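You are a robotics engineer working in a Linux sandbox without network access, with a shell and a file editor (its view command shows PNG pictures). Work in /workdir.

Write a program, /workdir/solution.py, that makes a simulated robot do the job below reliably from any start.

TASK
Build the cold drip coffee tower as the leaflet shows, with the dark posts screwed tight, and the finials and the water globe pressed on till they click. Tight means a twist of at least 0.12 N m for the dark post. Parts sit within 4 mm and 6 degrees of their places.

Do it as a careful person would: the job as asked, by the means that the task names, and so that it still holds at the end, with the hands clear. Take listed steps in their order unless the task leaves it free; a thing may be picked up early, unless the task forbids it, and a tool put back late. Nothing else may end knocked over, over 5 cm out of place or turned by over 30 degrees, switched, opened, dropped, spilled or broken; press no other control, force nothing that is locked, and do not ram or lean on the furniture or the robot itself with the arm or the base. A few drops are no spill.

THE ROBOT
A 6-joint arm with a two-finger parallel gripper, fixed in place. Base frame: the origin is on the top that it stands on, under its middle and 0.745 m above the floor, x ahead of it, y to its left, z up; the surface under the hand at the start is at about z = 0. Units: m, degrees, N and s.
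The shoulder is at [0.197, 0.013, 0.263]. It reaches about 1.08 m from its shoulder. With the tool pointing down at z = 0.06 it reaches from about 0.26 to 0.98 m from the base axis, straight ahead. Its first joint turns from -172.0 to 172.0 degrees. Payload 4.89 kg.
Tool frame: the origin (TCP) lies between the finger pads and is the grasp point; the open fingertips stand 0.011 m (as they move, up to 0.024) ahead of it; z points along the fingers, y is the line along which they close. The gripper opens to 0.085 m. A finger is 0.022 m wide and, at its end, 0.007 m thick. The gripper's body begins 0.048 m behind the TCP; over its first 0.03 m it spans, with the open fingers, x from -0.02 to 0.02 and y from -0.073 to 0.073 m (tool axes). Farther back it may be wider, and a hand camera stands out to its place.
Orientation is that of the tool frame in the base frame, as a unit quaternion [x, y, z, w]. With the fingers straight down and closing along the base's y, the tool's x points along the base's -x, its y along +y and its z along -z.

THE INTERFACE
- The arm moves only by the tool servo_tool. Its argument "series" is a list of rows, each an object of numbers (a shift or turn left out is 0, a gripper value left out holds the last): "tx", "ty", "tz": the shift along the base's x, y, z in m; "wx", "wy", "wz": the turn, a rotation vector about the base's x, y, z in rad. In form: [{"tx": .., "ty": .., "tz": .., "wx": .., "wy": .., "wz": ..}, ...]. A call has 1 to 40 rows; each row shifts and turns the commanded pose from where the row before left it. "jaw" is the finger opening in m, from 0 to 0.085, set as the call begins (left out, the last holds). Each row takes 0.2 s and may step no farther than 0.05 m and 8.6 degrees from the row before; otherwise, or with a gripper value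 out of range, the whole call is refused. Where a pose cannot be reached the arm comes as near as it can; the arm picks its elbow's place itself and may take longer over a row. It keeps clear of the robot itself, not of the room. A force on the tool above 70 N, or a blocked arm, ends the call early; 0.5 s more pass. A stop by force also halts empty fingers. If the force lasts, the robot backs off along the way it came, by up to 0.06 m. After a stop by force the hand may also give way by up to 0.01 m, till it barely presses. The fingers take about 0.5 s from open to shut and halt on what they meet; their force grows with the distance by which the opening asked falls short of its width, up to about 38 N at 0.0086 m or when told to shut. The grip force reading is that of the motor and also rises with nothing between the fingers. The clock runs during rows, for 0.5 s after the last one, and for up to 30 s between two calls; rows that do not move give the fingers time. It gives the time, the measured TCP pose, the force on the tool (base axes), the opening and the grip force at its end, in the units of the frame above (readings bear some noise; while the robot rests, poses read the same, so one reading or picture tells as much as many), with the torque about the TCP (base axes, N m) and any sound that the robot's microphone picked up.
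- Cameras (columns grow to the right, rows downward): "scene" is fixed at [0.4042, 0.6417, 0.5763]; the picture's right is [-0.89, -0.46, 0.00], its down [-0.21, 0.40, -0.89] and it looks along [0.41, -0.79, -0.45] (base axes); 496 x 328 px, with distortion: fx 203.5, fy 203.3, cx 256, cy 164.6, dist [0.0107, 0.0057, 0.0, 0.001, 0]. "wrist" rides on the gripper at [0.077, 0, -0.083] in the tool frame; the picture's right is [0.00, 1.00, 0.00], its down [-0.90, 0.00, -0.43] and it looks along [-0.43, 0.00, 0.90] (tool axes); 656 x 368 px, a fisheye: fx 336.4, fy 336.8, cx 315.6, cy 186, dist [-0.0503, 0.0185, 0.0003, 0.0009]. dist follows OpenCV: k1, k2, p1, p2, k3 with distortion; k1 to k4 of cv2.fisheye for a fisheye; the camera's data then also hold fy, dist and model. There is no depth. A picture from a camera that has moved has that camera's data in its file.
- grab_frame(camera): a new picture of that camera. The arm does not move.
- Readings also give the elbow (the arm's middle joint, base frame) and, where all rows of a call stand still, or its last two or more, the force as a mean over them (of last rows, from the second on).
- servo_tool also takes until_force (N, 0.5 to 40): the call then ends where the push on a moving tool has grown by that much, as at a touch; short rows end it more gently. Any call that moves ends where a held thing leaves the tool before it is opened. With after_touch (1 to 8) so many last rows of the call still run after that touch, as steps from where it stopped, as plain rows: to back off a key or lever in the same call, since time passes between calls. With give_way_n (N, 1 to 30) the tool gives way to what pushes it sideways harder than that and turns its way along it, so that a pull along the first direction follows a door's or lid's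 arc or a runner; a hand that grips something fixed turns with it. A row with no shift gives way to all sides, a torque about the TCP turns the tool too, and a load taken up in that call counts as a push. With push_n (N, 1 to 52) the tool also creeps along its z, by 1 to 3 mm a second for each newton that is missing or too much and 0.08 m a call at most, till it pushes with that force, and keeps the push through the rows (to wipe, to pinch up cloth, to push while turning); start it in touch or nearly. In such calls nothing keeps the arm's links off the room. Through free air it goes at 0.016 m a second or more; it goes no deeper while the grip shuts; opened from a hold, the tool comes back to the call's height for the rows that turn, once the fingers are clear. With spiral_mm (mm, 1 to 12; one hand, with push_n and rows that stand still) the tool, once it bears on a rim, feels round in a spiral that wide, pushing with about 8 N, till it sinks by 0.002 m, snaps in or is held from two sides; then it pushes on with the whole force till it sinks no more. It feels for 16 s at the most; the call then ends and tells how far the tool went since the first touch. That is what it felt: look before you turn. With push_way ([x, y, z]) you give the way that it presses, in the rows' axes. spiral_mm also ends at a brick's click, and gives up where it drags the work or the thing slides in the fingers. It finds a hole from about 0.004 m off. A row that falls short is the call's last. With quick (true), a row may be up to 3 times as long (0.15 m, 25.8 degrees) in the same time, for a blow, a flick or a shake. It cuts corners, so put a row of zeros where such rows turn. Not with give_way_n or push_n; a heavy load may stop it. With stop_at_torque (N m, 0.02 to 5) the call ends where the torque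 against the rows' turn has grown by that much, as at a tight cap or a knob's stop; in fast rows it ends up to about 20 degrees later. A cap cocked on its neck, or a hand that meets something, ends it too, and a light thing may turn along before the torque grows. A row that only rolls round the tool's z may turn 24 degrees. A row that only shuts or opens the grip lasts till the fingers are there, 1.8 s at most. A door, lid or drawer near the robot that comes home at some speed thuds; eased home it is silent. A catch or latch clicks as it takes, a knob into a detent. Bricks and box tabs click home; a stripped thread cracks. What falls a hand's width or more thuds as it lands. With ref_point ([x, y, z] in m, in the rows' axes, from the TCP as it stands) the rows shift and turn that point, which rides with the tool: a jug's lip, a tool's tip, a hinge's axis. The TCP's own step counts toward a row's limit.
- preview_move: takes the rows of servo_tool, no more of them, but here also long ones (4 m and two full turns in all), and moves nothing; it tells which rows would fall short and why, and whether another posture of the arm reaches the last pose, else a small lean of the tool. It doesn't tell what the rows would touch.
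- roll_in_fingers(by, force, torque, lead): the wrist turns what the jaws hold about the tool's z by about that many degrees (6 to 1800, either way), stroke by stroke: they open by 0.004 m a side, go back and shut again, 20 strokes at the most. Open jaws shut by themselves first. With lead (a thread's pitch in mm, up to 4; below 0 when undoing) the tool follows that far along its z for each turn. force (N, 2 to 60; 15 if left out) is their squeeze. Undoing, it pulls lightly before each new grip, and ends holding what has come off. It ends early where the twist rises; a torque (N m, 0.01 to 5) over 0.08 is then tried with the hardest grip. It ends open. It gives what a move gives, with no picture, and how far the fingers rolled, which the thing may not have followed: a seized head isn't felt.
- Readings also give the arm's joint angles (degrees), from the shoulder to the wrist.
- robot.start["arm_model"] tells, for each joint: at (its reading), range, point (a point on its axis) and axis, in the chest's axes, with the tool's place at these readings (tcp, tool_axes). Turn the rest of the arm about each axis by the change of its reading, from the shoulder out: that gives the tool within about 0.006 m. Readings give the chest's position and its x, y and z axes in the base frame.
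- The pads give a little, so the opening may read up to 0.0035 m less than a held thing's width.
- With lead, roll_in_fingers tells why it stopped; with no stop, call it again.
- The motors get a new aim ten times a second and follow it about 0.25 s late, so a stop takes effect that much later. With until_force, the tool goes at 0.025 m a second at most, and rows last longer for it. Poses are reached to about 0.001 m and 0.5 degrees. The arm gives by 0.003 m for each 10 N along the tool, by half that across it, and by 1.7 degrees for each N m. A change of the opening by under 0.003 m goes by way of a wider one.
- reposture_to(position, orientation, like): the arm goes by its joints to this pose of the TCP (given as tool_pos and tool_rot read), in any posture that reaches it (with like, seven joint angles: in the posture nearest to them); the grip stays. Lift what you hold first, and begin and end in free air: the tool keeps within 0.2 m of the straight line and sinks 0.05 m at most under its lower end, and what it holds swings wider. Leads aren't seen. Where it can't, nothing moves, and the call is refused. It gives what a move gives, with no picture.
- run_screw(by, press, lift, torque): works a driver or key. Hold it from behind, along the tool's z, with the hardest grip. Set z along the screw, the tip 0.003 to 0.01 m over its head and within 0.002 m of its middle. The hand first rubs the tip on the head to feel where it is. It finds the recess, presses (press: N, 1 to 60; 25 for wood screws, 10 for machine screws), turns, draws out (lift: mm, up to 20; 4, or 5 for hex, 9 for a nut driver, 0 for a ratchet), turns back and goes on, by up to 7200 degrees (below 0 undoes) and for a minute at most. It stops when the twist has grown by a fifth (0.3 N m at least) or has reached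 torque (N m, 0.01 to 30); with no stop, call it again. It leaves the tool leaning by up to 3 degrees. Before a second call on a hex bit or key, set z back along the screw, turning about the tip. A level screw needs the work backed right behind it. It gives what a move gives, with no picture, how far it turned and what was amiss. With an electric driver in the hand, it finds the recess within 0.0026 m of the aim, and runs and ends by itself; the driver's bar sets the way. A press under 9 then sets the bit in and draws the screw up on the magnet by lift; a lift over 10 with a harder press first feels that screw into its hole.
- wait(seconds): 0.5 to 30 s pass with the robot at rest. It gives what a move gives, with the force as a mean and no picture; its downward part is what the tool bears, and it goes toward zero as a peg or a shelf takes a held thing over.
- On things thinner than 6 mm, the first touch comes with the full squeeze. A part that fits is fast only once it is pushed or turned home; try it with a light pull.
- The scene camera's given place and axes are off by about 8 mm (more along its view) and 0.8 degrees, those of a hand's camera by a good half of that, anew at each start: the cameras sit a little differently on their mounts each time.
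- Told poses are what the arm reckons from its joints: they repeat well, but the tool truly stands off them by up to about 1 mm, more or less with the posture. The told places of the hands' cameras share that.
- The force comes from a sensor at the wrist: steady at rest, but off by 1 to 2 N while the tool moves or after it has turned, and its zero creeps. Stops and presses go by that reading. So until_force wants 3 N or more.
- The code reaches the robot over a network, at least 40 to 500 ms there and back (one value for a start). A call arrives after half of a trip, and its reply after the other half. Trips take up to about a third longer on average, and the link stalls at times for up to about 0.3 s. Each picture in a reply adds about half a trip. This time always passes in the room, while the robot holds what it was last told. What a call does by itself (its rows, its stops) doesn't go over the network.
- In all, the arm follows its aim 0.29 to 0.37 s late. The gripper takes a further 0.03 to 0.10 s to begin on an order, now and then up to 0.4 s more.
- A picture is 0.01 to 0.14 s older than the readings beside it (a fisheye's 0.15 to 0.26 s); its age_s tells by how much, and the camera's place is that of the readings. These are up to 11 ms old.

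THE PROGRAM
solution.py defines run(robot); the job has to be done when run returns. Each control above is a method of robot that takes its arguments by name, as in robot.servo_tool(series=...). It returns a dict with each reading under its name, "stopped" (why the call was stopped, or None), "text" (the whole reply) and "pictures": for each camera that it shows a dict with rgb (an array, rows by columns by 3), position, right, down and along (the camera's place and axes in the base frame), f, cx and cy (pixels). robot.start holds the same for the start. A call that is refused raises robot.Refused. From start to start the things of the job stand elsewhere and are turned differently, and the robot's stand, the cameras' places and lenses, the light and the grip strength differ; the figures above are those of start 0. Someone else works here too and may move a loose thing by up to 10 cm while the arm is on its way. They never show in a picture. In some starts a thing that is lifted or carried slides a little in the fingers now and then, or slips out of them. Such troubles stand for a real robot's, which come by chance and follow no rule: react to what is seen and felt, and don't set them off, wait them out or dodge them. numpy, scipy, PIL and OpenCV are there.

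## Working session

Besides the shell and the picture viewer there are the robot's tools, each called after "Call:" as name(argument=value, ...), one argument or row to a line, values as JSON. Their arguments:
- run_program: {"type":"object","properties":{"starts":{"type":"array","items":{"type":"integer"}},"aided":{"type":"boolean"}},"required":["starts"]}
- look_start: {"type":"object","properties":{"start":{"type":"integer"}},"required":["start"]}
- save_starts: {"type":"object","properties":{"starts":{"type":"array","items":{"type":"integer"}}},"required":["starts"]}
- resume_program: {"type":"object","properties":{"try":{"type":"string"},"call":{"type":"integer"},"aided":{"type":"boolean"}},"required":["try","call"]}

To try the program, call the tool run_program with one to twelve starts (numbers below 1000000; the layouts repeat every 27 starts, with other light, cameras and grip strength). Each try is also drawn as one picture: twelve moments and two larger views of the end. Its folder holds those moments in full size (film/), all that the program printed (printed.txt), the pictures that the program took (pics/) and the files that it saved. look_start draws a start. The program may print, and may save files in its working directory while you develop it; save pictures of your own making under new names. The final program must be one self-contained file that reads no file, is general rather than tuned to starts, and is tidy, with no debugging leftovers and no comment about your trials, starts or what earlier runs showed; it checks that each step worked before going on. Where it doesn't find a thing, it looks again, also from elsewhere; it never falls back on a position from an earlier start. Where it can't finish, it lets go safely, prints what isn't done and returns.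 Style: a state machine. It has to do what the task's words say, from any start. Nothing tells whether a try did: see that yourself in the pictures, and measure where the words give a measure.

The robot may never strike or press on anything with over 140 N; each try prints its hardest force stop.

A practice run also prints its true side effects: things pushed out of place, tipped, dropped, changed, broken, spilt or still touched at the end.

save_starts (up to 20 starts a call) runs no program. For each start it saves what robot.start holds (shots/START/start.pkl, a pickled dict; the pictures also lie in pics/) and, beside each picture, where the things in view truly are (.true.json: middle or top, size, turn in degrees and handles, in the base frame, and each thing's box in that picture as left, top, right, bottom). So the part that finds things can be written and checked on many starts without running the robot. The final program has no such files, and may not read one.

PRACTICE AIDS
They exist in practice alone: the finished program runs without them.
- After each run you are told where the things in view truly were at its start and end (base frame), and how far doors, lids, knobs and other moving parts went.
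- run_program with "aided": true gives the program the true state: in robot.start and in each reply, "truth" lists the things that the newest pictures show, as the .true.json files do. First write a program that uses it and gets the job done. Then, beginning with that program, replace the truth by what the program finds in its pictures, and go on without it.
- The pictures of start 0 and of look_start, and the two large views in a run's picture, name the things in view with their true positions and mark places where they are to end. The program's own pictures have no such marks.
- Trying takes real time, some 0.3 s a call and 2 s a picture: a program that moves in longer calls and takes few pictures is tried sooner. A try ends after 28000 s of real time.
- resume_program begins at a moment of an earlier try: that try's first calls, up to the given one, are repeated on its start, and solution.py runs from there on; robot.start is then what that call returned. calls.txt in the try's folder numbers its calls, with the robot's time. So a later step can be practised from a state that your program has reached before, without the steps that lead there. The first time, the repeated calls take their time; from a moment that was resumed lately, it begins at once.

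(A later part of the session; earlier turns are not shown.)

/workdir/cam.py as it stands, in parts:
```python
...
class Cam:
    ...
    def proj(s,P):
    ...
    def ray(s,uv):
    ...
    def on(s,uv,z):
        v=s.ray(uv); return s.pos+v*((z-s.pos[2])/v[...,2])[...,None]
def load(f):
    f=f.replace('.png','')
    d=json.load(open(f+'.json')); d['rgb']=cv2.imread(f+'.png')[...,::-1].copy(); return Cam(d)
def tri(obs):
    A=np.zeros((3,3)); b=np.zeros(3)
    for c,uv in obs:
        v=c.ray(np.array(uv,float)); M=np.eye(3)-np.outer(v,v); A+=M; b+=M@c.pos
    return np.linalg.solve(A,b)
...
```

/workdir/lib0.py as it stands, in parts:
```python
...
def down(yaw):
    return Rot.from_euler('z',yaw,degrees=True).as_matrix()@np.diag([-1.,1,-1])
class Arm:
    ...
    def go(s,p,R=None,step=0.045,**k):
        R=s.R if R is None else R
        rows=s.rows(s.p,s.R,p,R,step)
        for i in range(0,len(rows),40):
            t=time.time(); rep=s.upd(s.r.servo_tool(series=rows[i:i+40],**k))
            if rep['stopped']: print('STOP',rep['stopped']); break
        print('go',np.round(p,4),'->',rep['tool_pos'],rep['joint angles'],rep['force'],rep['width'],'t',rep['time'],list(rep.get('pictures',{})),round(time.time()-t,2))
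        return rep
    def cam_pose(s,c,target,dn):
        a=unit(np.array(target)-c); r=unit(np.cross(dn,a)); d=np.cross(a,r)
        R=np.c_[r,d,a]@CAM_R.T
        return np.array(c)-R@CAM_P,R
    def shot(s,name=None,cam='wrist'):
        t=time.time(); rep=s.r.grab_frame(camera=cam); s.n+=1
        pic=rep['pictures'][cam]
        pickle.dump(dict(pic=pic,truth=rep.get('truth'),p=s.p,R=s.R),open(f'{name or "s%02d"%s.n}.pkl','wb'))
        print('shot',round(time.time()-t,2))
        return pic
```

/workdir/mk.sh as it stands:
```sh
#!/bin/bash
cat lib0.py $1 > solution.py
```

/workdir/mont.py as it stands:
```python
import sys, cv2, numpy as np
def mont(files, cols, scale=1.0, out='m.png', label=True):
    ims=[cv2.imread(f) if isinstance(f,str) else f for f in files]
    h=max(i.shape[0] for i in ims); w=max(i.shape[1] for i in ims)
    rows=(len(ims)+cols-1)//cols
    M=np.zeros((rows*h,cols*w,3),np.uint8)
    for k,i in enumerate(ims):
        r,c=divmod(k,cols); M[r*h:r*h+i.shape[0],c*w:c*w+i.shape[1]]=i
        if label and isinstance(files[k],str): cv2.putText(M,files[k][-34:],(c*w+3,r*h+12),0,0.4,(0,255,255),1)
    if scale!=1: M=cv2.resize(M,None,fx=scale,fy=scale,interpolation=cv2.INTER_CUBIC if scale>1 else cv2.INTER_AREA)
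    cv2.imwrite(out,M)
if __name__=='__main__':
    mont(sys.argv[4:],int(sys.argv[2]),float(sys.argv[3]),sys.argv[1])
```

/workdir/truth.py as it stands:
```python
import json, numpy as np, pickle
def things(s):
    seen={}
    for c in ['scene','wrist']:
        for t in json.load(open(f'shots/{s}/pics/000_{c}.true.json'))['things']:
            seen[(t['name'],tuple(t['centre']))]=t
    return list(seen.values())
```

View /workdir/pics/m1.png

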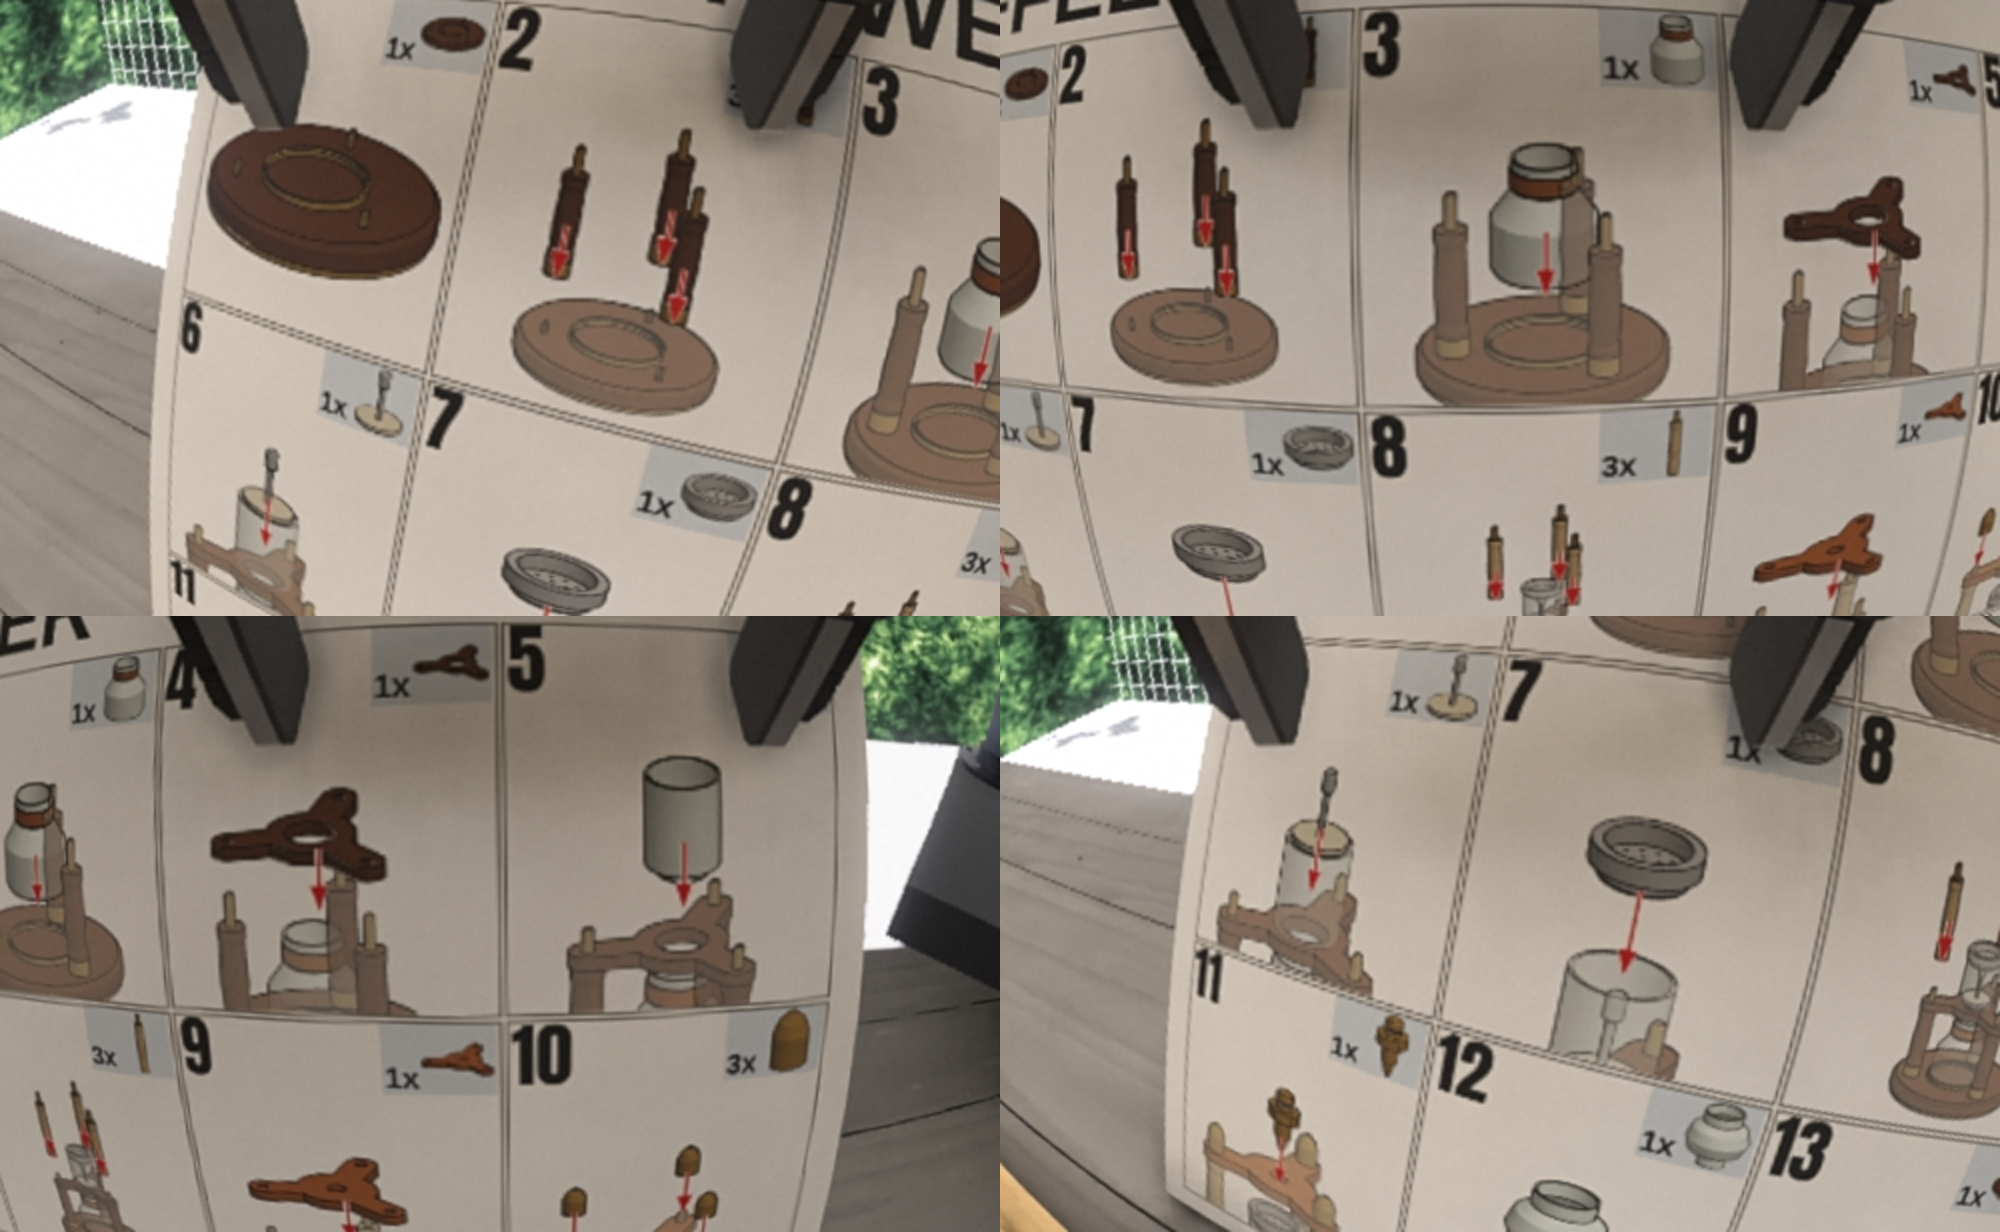

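View /workdir/pics/m2.png

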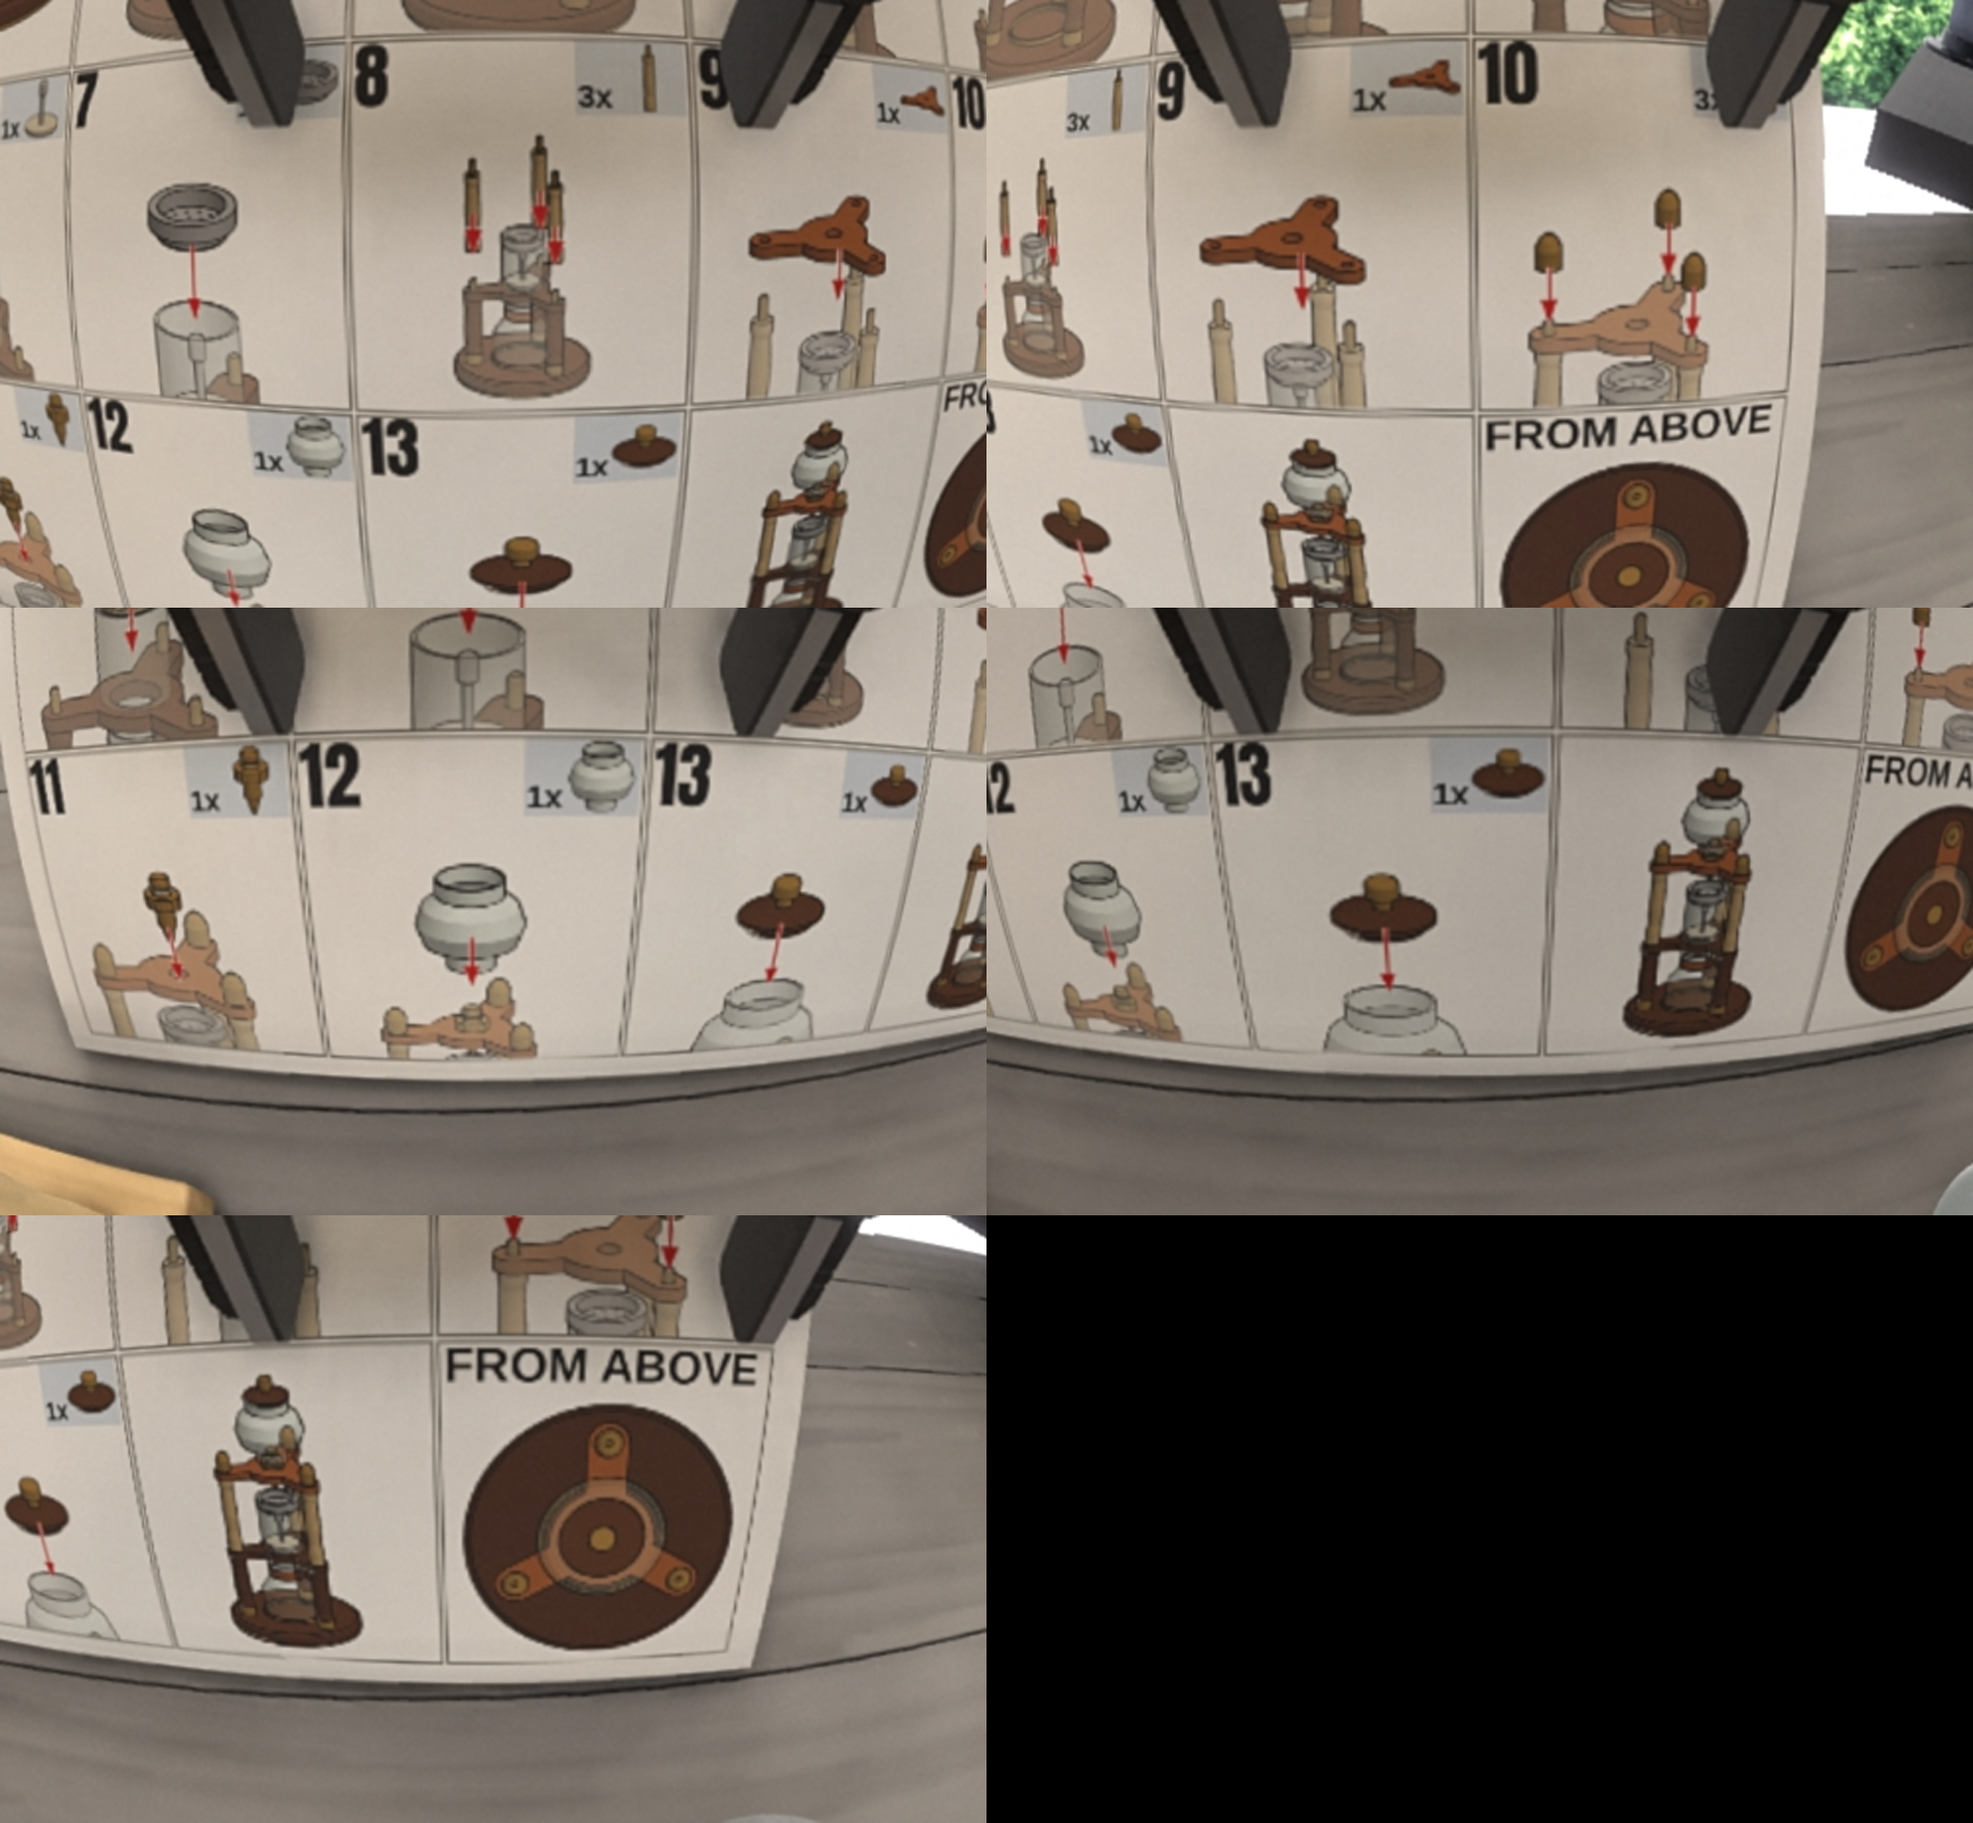

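```bash
cd /workdir; python3 -c "
from cam import *
a=load('runs/004_start0/pics/007_wrist');b=load('runs/004_start0/pics/003_wrist')
print('globe',a.on(np.array([155/1.5,(675-552)/1.5]),0.035))
print('block',b.on(np.array([(1473-984)/1.5,(341)/1.5]),0.03))
print('fin3',b.on(np.array([(1696-984)/1.5,(185)/1.5]),0.012))
"
cat > e1.py <<'E'
def run(robot):
    a=Arm(robot)
    rep=a.go(a.p+[0,0,0.12])
    def view(L,az,el,d,name):
        L=np.array(L); h=np.array([np.cos(np.radians(az)),np.sin(np.radians(az)),0])
        c=L+d*(-h*np.cos(np.radians(el))+np.array([0,0,np.sin(np.radians(el))]))
        p,R=a.cam_pose(c,L,h*np.sin(np.radians(el))+np.array([0,0,np.cos(np.radians(el))]))
        a.go([a.p[0],a.p[1],0.28]); a.go([p[0],p[1],0.28],R); a.go(p,R); a.shot(name)
    a.go([0.5,0.0,0.4],down(0))
    view([0.335,0.03,0.035],0,60,0.18,'globe1')
    view([0.335,0.03,0.035],-90,30,0.16,'globe2')
    view([0.469,-0.109,0.04],-120,30,0.17,'carafe')
    view([0.482,0.256,0.035],-100,30,0.16,'glass')
    view([0.481,0.133,0.016],-135,35,0.16,'lid')
    view([0.505,0.025,0.016],-135,40,0.16,'dish')
    view([0.606,0.015,0.025],-135,35,0.16,'filter')
    view([0.704,0.063,0.013],-135,35,0.14,'finial')
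    view([0.637,-0.17,0.03],-100,35,0.18,'base')
    view([0.853,-0.229,0.005],-30,65,0.17,'ring')
    view([0.9,-0.423,0.026],-70,35,0.16,'valve')
    view([1.02,-0.357,0.005],-20,50,0.18,'vplate')
    view([0.75,-0.38,0.10],-90,25,0.19,'posts')
    view([0.80,-0.08,0.02],-30,45,0.16,'block')
E
./mk.sh e1.py
```

```text
globe [0.37510861 0.03742107 0.035     ]
block [ 0.81090562 -0.08294751  0.03      ]
fin3 [0.63790428 0.14945777 0.012     ]
```

```bash
cd /workdir; sed -i 's/0.335,0.03,0.035/0.375,0.037,0.035/; s/0.80,-0.08,0.02/0.811,-0.083,0.02/' e1.py; ./mk.sh e1.py
```

```text
(no output)
```

Call:
run_program(
  starts=[0],
)

```text
start 0: the program ran to its end; ended at 78 s after 58 calls; force stops 0; side effects: none; picture: runs/006_start0/film.png
truly, at the start (base frame, m): tower base middle [0.637, -0.17, 0.018], turned 131.0 degrees; pale post middle [0.784, -0.477, 0.082], turned 132.0 degrees; pale post middle [0.744, -0.433, 0.082], turned 132.0 degrees; pale post middle [0.704, -0.388, 0.082], turned 132.0 degrees; coffee carafe middle [0.469, -0.109, 0.041], turned 132.0 degrees; wide ring plate middle [0.853, -0.229, 0.005], turned -147.0 degrees; grounds glass middle [0.482, 0.256, 0.035], turned 124.0 degrees; ceramic filter middle [0.606, 0.015, 0.025], turned -88.0 degrees; drip dish middle [0.505, 0.025, 0.009], turned 139.0 degrees; valve plate middle [1.033, -0.357, 0.005], turned 57.0 degrees; drip valve middle [0.9, -0.423, 0.026], turned -46.0 degrees; globe lid middle [0.481, 0.133, 0.016], turned 115.0 degrees; dark post middle [0.829, -0.437, 0.079], turned 132.0 degrees; brass finial middle [0.61, 0.096, 0.013], turned 144.0 degrees; dark post middle [0.788, -0.393, 0.079], turned 132.0 degrees; brass finial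 middle [0.704, 0.063, 0.013], turned -138.0 degrees
truly, at the end (base frame, m): tower base middle [0.637, -0.17, 0.018], turned 131.0 degrees; pale post middle [0.784, -0.477, 0.082], turned 132.0 degrees; pale post middle [0.744, -0.433, 0.082], turned 132.0 degrees; pale post middle [0.704, -0.388, 0.082], turned 132.0 degrees; coffee carafe middle [0.469, -0.109, 0.041], turned 132.0 degrees; wide ring plate middle [0.853, -0.229, 0.005], turned -147.0 degrees; grounds glass middle [0.482, 0.256, 0.035], turned 124.0 degrees; ceramic filter middle [0.572, -0.025, 0.025], turned -89.0 degrees; drip dish middle [0.505, 0.025, 0.009], turned 139.0 degrees; valve plate middle [1.033, -0.357, 0.005], turned 57.0 degrees; globe lid middle [0.481, 0.133, 0.016], turned 115.0 degrees; dark post middle [0.829, -0.437, 0.079], turned 132.0 degrees; brass finial middle [0.61, 0.096, 0.013], turned 144.0 degrees; dark post middle [0.788, -0.393, 0.079], turned 132.0 degrees; brass finial middle [0.704, 0.063, 0.013], turned -138.0 degrees; dark post middle [0.748, -0.348, 0.079], turned 132.0 degrees
39.9] [-1.3, 7.2, -0.7] 0.0851 t 48.5 [] 0.89
go [ 0.6439 -0.131   0.28  ] -> [0.644, -0.1312, 0.2794] [-14.1, 19.4, 0.0, 97.6, 119.1, 119.6, 85.3] [-1.0, 6.5, 0.4] 0.0851 t 50.2 [] 0.81
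go [ 0.6439 -0.131   0.0988] -> [0.6445, -0.1313, 0.0996] [-14.1, 35.0, 0.0, 106.0, 143.4, 119.4, 85.5] [-2.3, 6.1, -0.8] 0.0851 t 51.8 [] 1.55
shot 1.77
go [ 0.6445 -0.1313  0.28  ] -> [0.644, -0.131, 0.2797] [-14.1, 19.3, 0.0, 97.7, 119.4, 119.3, 85.3] [-1.6, 5.6, -0.4] 0.0851 t 53.6 [] 0.99
go [ 0.8567 -0.2312  0.28  ] -> [0.8577, -0.2315, 0.2806] [-25.5, 51.2, 0.0, 39.6, 90.0, 90.0, 4.3] [-1.4, 1.6, 0.8] 0.0851 t 56.2 [] 1.14
go [ 0.8567 -0.2312  0.0753] -> [0.8563, -0.2312, 0.0745] [-25.5, 59.0, 0.0, 55.9, 114.5, 89.9, 4.8] [-1.0, 2.2, -0.1] 0.0851 t 57.9 [] 1.33
shot 2.23
go [ 0.8563 -0.2312  0.28  ] -> [0.8562, -0.2308, 0.2796] [-25.5, 50.4, 0.0, 41.4, 91.5, 89.9, 4.9] [-0.4, 2.1, 0.1] 0.0851 t 59.6 [] 0.75
go [ 0.8921 -0.4012  0.28  ] -> [0.8915, -0.4012, 0.281] [-29.4, 55.6, 0.0, 41.8, 120.5, 108.3, 36.9] [-2.2, 4.3, -0.2] 0.0851 t 61.6 [] 0.88
go [ 0.8921 -0.4012  0.0833] -> [0.8924, -0.4006, 0.0831] [-29.2, 66.7, 0.0, 50.0, 139.7, 108.9, 36.9] [-0.8, 4.8, 0.4] 0.0851 t 63.3 [] 1.41
shot 1.87
go [ 0.8924 -0.4006  0.28  ] -> [0.8922, -0.401, 0.2797] [-29.2, 55.9, 0.0, 41.4, 120.2, 108.8, 36.9] [-1.4, 4.5, -0.7] 0.0851 t 65.0 [] 0.8
go [ 1.0008 -0.35    0.28  ] -> [0.9603, -0.3674, 0.2788] [-28.9, 73.7, 0.0, 3.1, 96.7, 94.6, 7.5] [-0.5, 2.6, 0.0] 0.0851 t 66.7 [] 0.77
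go [ 1.0008 -0.35    0.0817] -> [0.9777, -0.3574, 0.1807] [-28.9, 79.0, 0.0, 5.6, 102.3, 90.9, -0.2] [-1.0, 2.3, -0.2] 0.0851 t 67.9 [] 1.18
shot 1.77
go [ 0.9777 -0.3574  0.28  ] -> [0.9761, -0.357, 0.2019] [-28.9, 79.7, 0.0, 1.1, 98.7, 90.8, -0.2] [-0.6, 2.1, -0.4] 0.0851 t 68.9 [] 0.49
go [ 0.75 -0.32  0.28] -> [0.7499, -0.3203, 0.2806] [-24.4, 36.0, 0.0, 80.1, 135.2, 125.4, 59.3] [-1.9, 5.6, -0.9] 0.0851 t 71.6 [] 1.21
go [ 0.75   -0.32    0.1651] -> [0.7502, -0.3193, 0.1648] [-24.3, 44.5, 0.0, 84.6, 147.9, 125.5, 59.5] [-1.7, 5.7, -0.8] 0.0851 t 72.8 [] 0.62
shot 2.07
go [ 0.7502 -0.3193  0.28  ] -> [0.7503, -0.3198, 0.2803] [-24.4, 36.0, 0.0, 80.0, 134.8, 125.3, 59.4] [-1.2, 5.5, -0.6] 0.0851 t 74.2 [] 0.63
go [ 0.7998 -0.0765  0.28  ] -> [0.7999, -0.0759, 0.2797] [-14.6, 28.8, 0.0, 85.1, 132.7, 94.9, 14.5] [-1.2, 2.0, -0.3] 0.0851 t 76.6 [] 1.05
go [ 0.7998 -0.0765  0.0805] -> [0.7992, -0.0772, 0.0811] [-14.7, 44.5, 0.0, 93.0, 156.2, 94.9, 14.5] [-1.2, 2.0, 0.0] 0.0851 t 78.2 [] 0.72
shot 2.27
```

```bash
cd /workdir; python3 -c "
from cam import *
from mont import mont
import glob
fs=sorted(glob.glob('runs/006_start0/pics/*wrist.png'))[1:]
ims=[cv2.resize(cv2.imread(f)[::-1,::-1][50:310,200:480],None,fx=2.3,fy=2.3,interpolation=cv2.INTER_CUBIC) for f in fs]
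mont(ims[:8]+[ims[10]],3,1,'pics/m1.png')
mont([cv2.imread(fs[i])[::-1,::-1] for i in [8,9,11,12,13]],2,1.5,'pics/m2.png')
"
```

```text
(no output)
```

View /workdir/pics/m1.png

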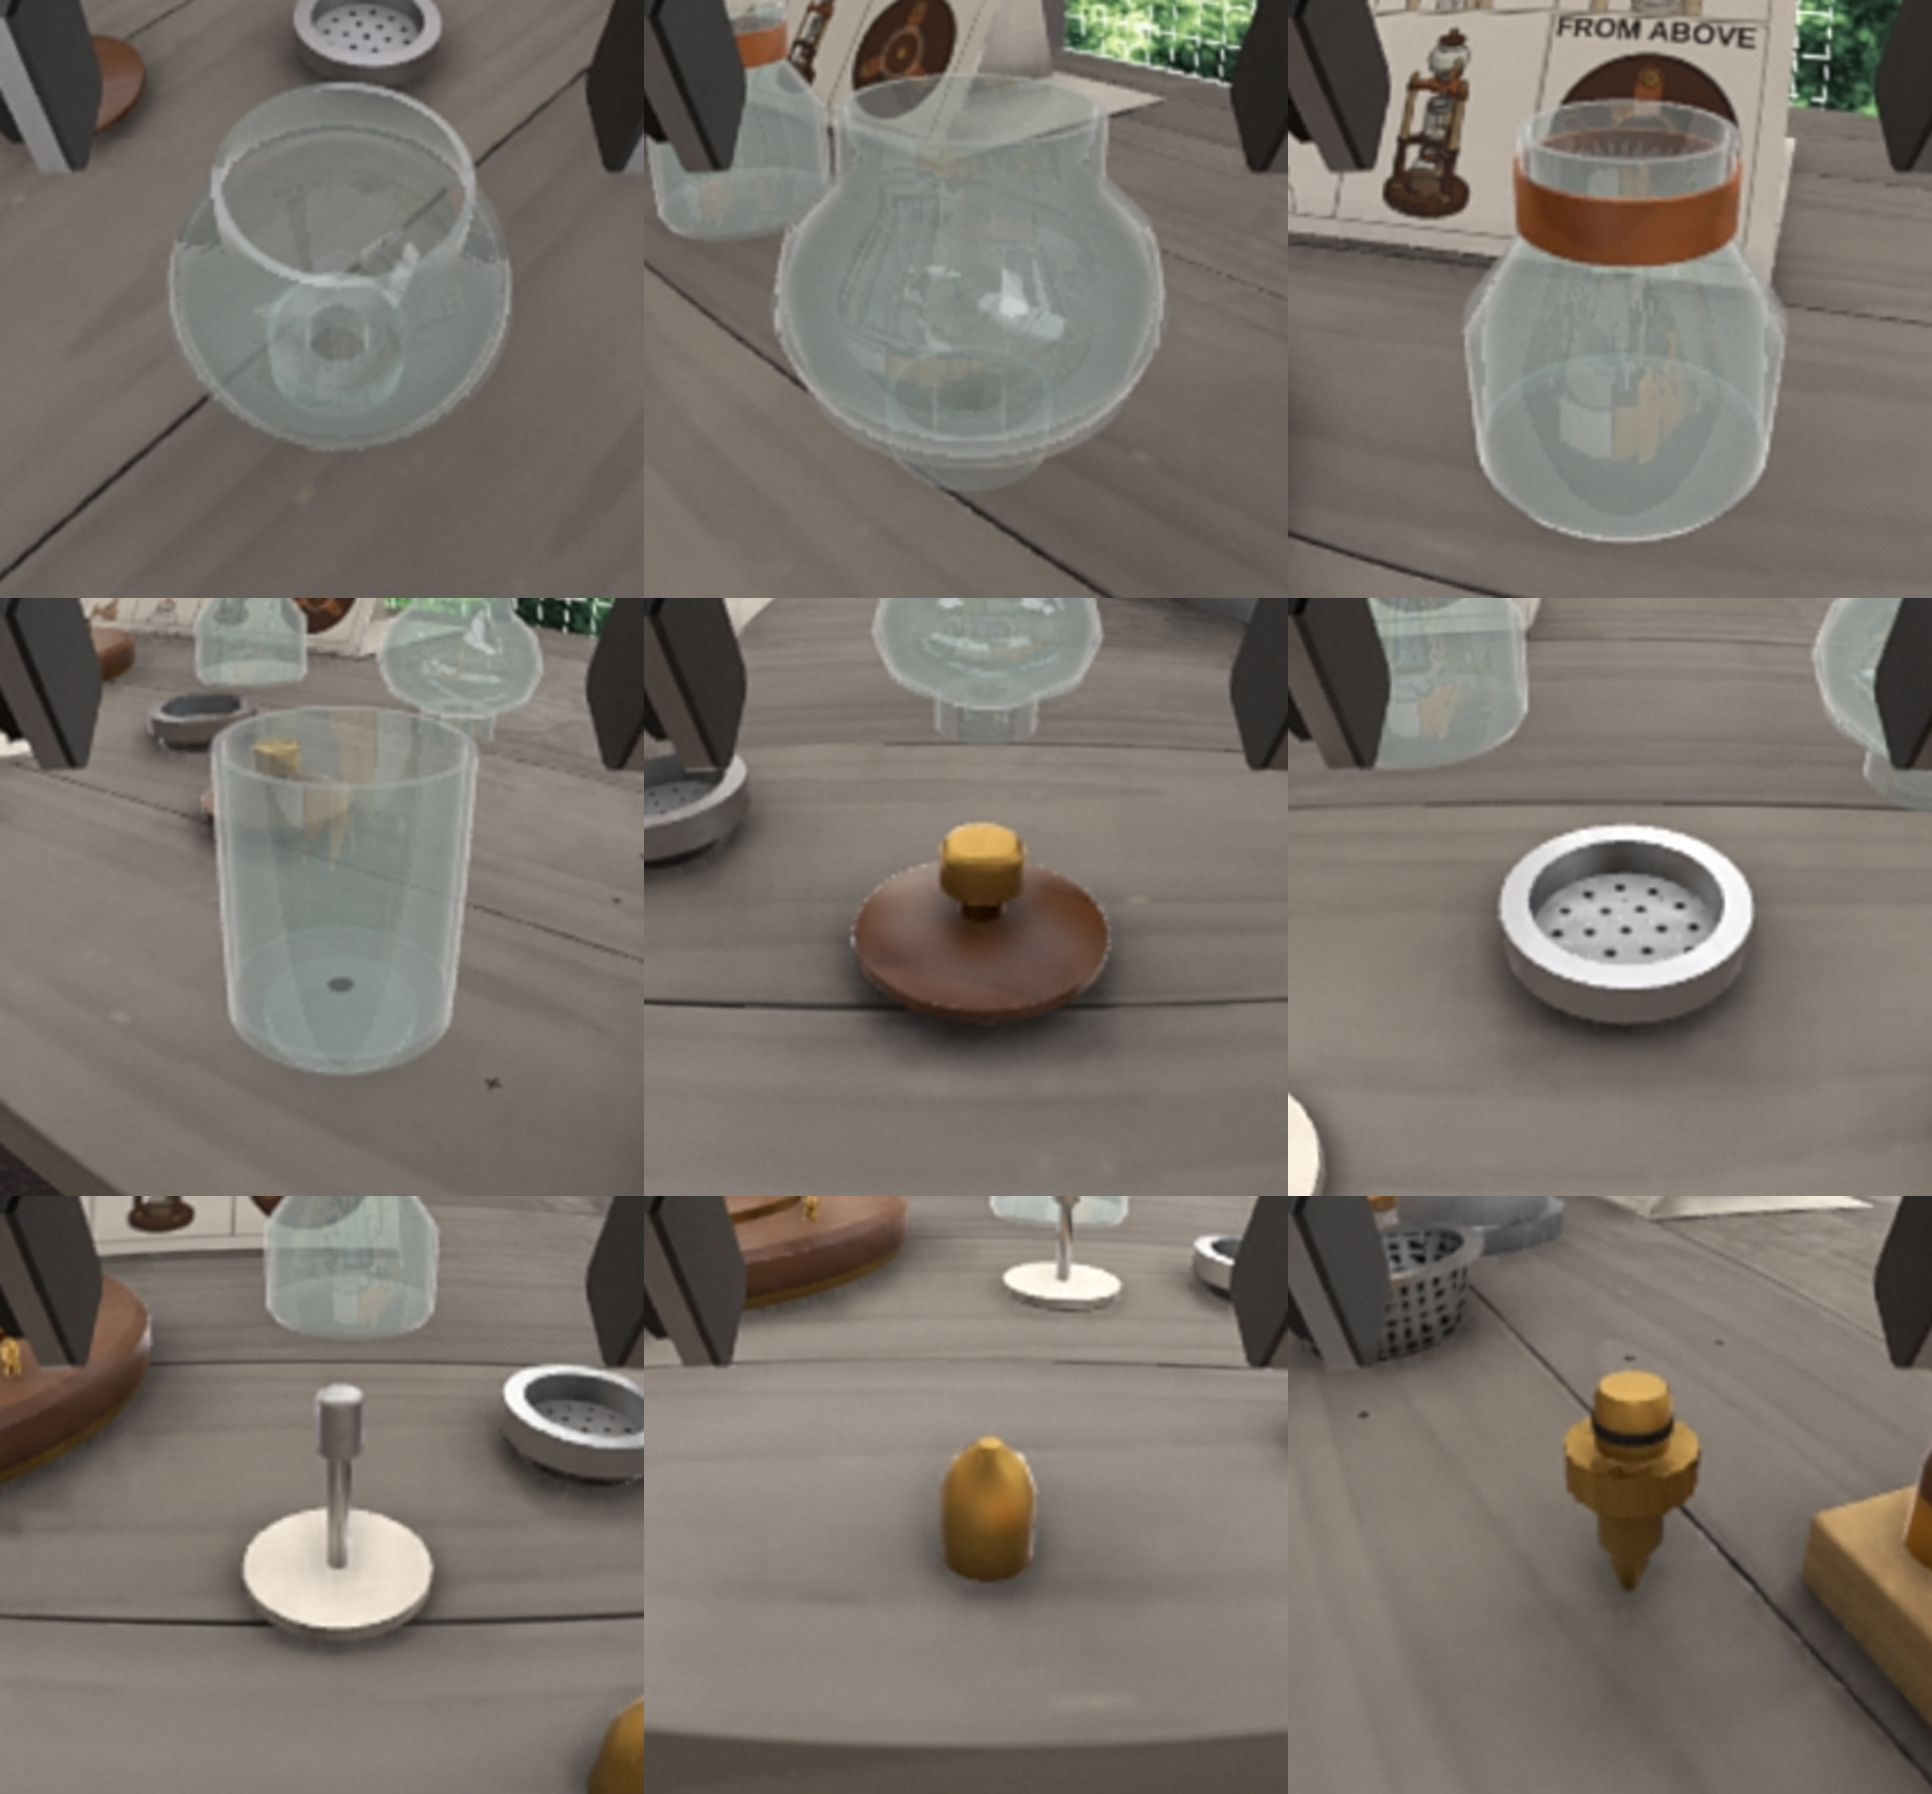

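View /workdir/pics/m2.png

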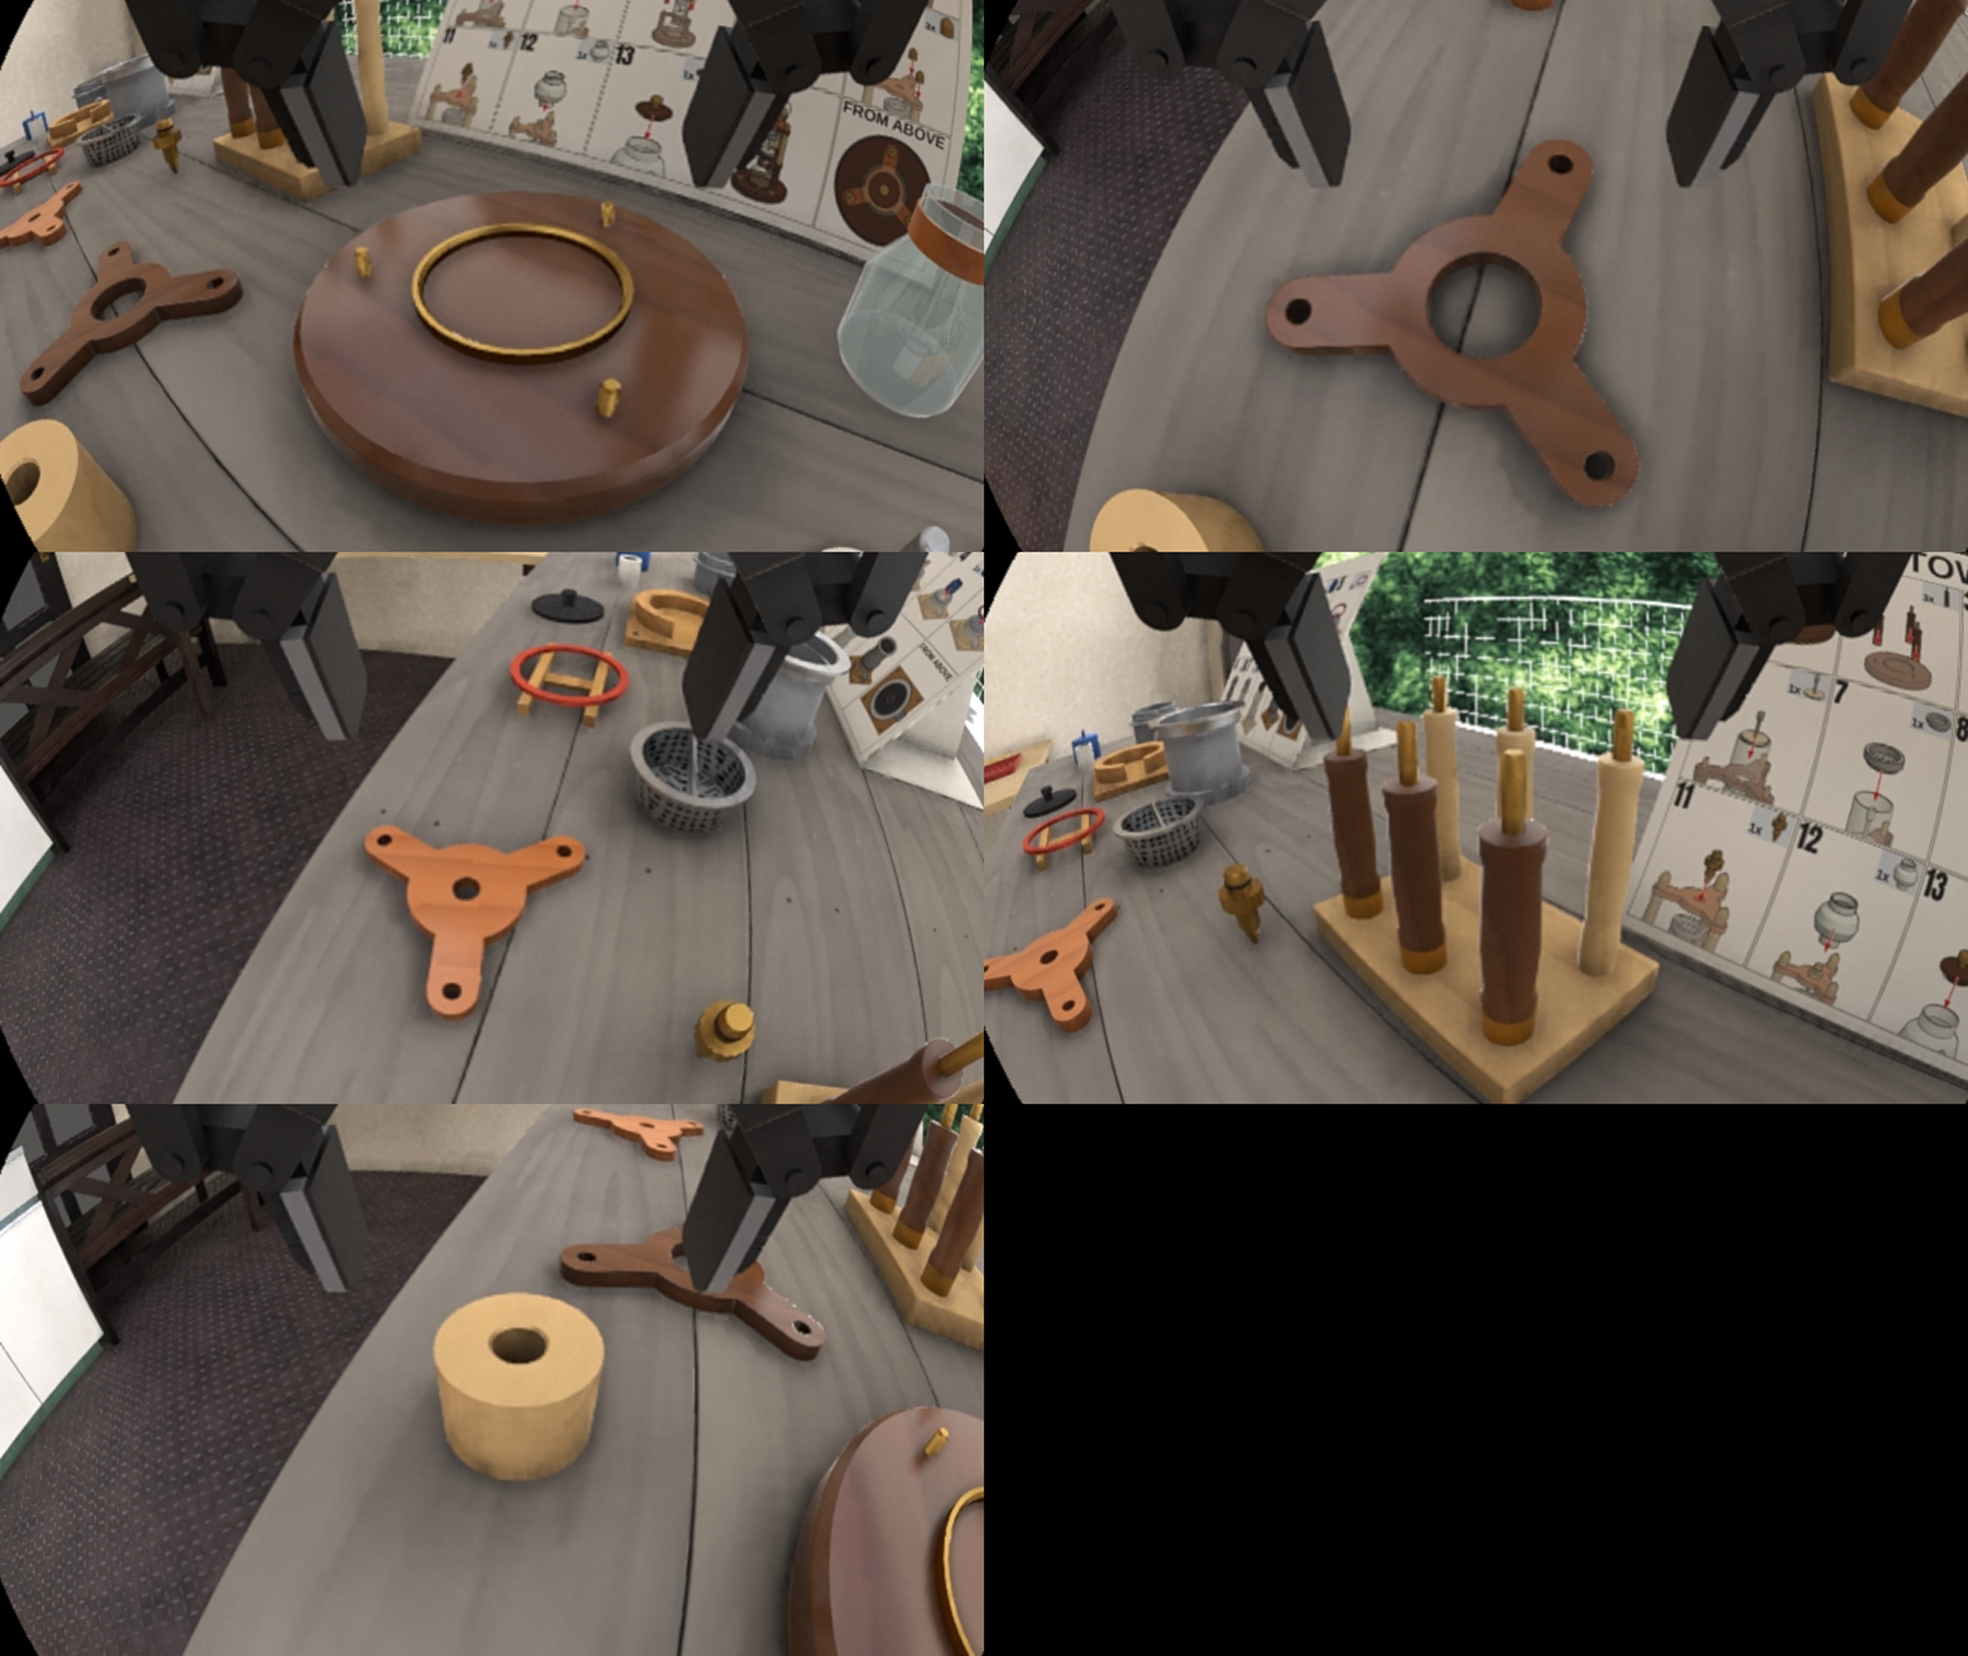

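```bash
cd /workdir
cat > ba0.py <<'E'
from cam import *
import glob
from scipy.spatial.transform import Rotation as Rot
from scipy.optimize import least_squares
fs=sorted(glob.glob('runs/00[456]_start0/pics/*wrist.png')); fs=[f for f in fs if '/000_' not in f]
C=[load(f) for f in fs]
sift=cv2.SIFT_create(contrastThreshold=0.02,enable_precise_upscale=True)
K=[]
for c in C:
    g=cv2.cvtColor(c.rgb,cv2.COLOR_RGB2GRAY); m=np.full(g.shape,255,np.uint8); m[235:,:200]=0; m[235:,410:]=0
    k,d=sift.detectAndCompute(g,m); K.append((np.array([p.pt for p in k]),d))
M=[]
bf=cv2.BFMatcher()
for i in range(len(C)):
    for j in range(i):
        for a,b in bf.knnMatch(K[i][1],K[j][1],k=2):
            if a.distance<0.65*b.distance:
                u,v=K[i][0][a.queryIdx],K[j][0][a.trainIdx]
                X=tri([(C[i],u),(C[j],v)])
                if X[2]>-0.03 and X[2]<0.35 and np.linalg.norm(X-C[i].pos)<0.6 and np.linalg.norm(X-C[i].pos)>0.1 and np.linalg.norm(C[i].proj(X)-u)<14: M.append((i,j,C[i].ray(u)@C[i].R,C[j].ray(v)@C[j].R))
print(len(M))
I=np.array([m[0] for m in M]);J=np.array([m[1] for m in M]);U=np.array([m[2] for m in M]);V=np.array([m[3] for m in M])
R=np.array([c.R for c in C]);P=np.array([c.pos for c in C])
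def res(x):
    dR=Rot.from_rotvec(x[:3]).as_matrix(); RR=R@dR; PP=P+R@x[3:6]
    u=np.einsum('nij,nj->ni',RR[I],U); v=np.einsum('nij,nj->ni',RR[J],V); b=PP[J]-PP[I]; b/=np.linalg.norm(b,axis=1)[:,None]
    n1=np.cross(b,u); n2=np.cross(b,v)
    return (n1*v).sum(1)/np.sqrt((n1**2).sum(1)+(n2**2).sum(1))*336
print(np.median(abs(res(np.zeros(6)))))
r=least_squares(res,np.zeros(6),loss='cauchy',f_scale=1.0,x_scale=0.001)
r=least_squares(res,r.x,loss='cauchy',f_scale=0.3,x_scale=0.001)
print(np.degrees(r.x[:3]),r.x[3:]*1000,np.median(abs(res(r.x))),np.sqrt(np.diag(np.linalg.inv(r.jac.T@r.jac)))*0.3*1000)
np.save('cal0.npy',r.x)
E
python3 ba0.py
```

```text
3832
1.4692229830253463
[-0.97347931  0.15841829  0.16826244] [-2.89961521  0.01272959 -5.55363036] 0.9201616847831642 [0.24966902 0.21458151 0.13140437 0.10513466 0.1443232  0.08480838]
```

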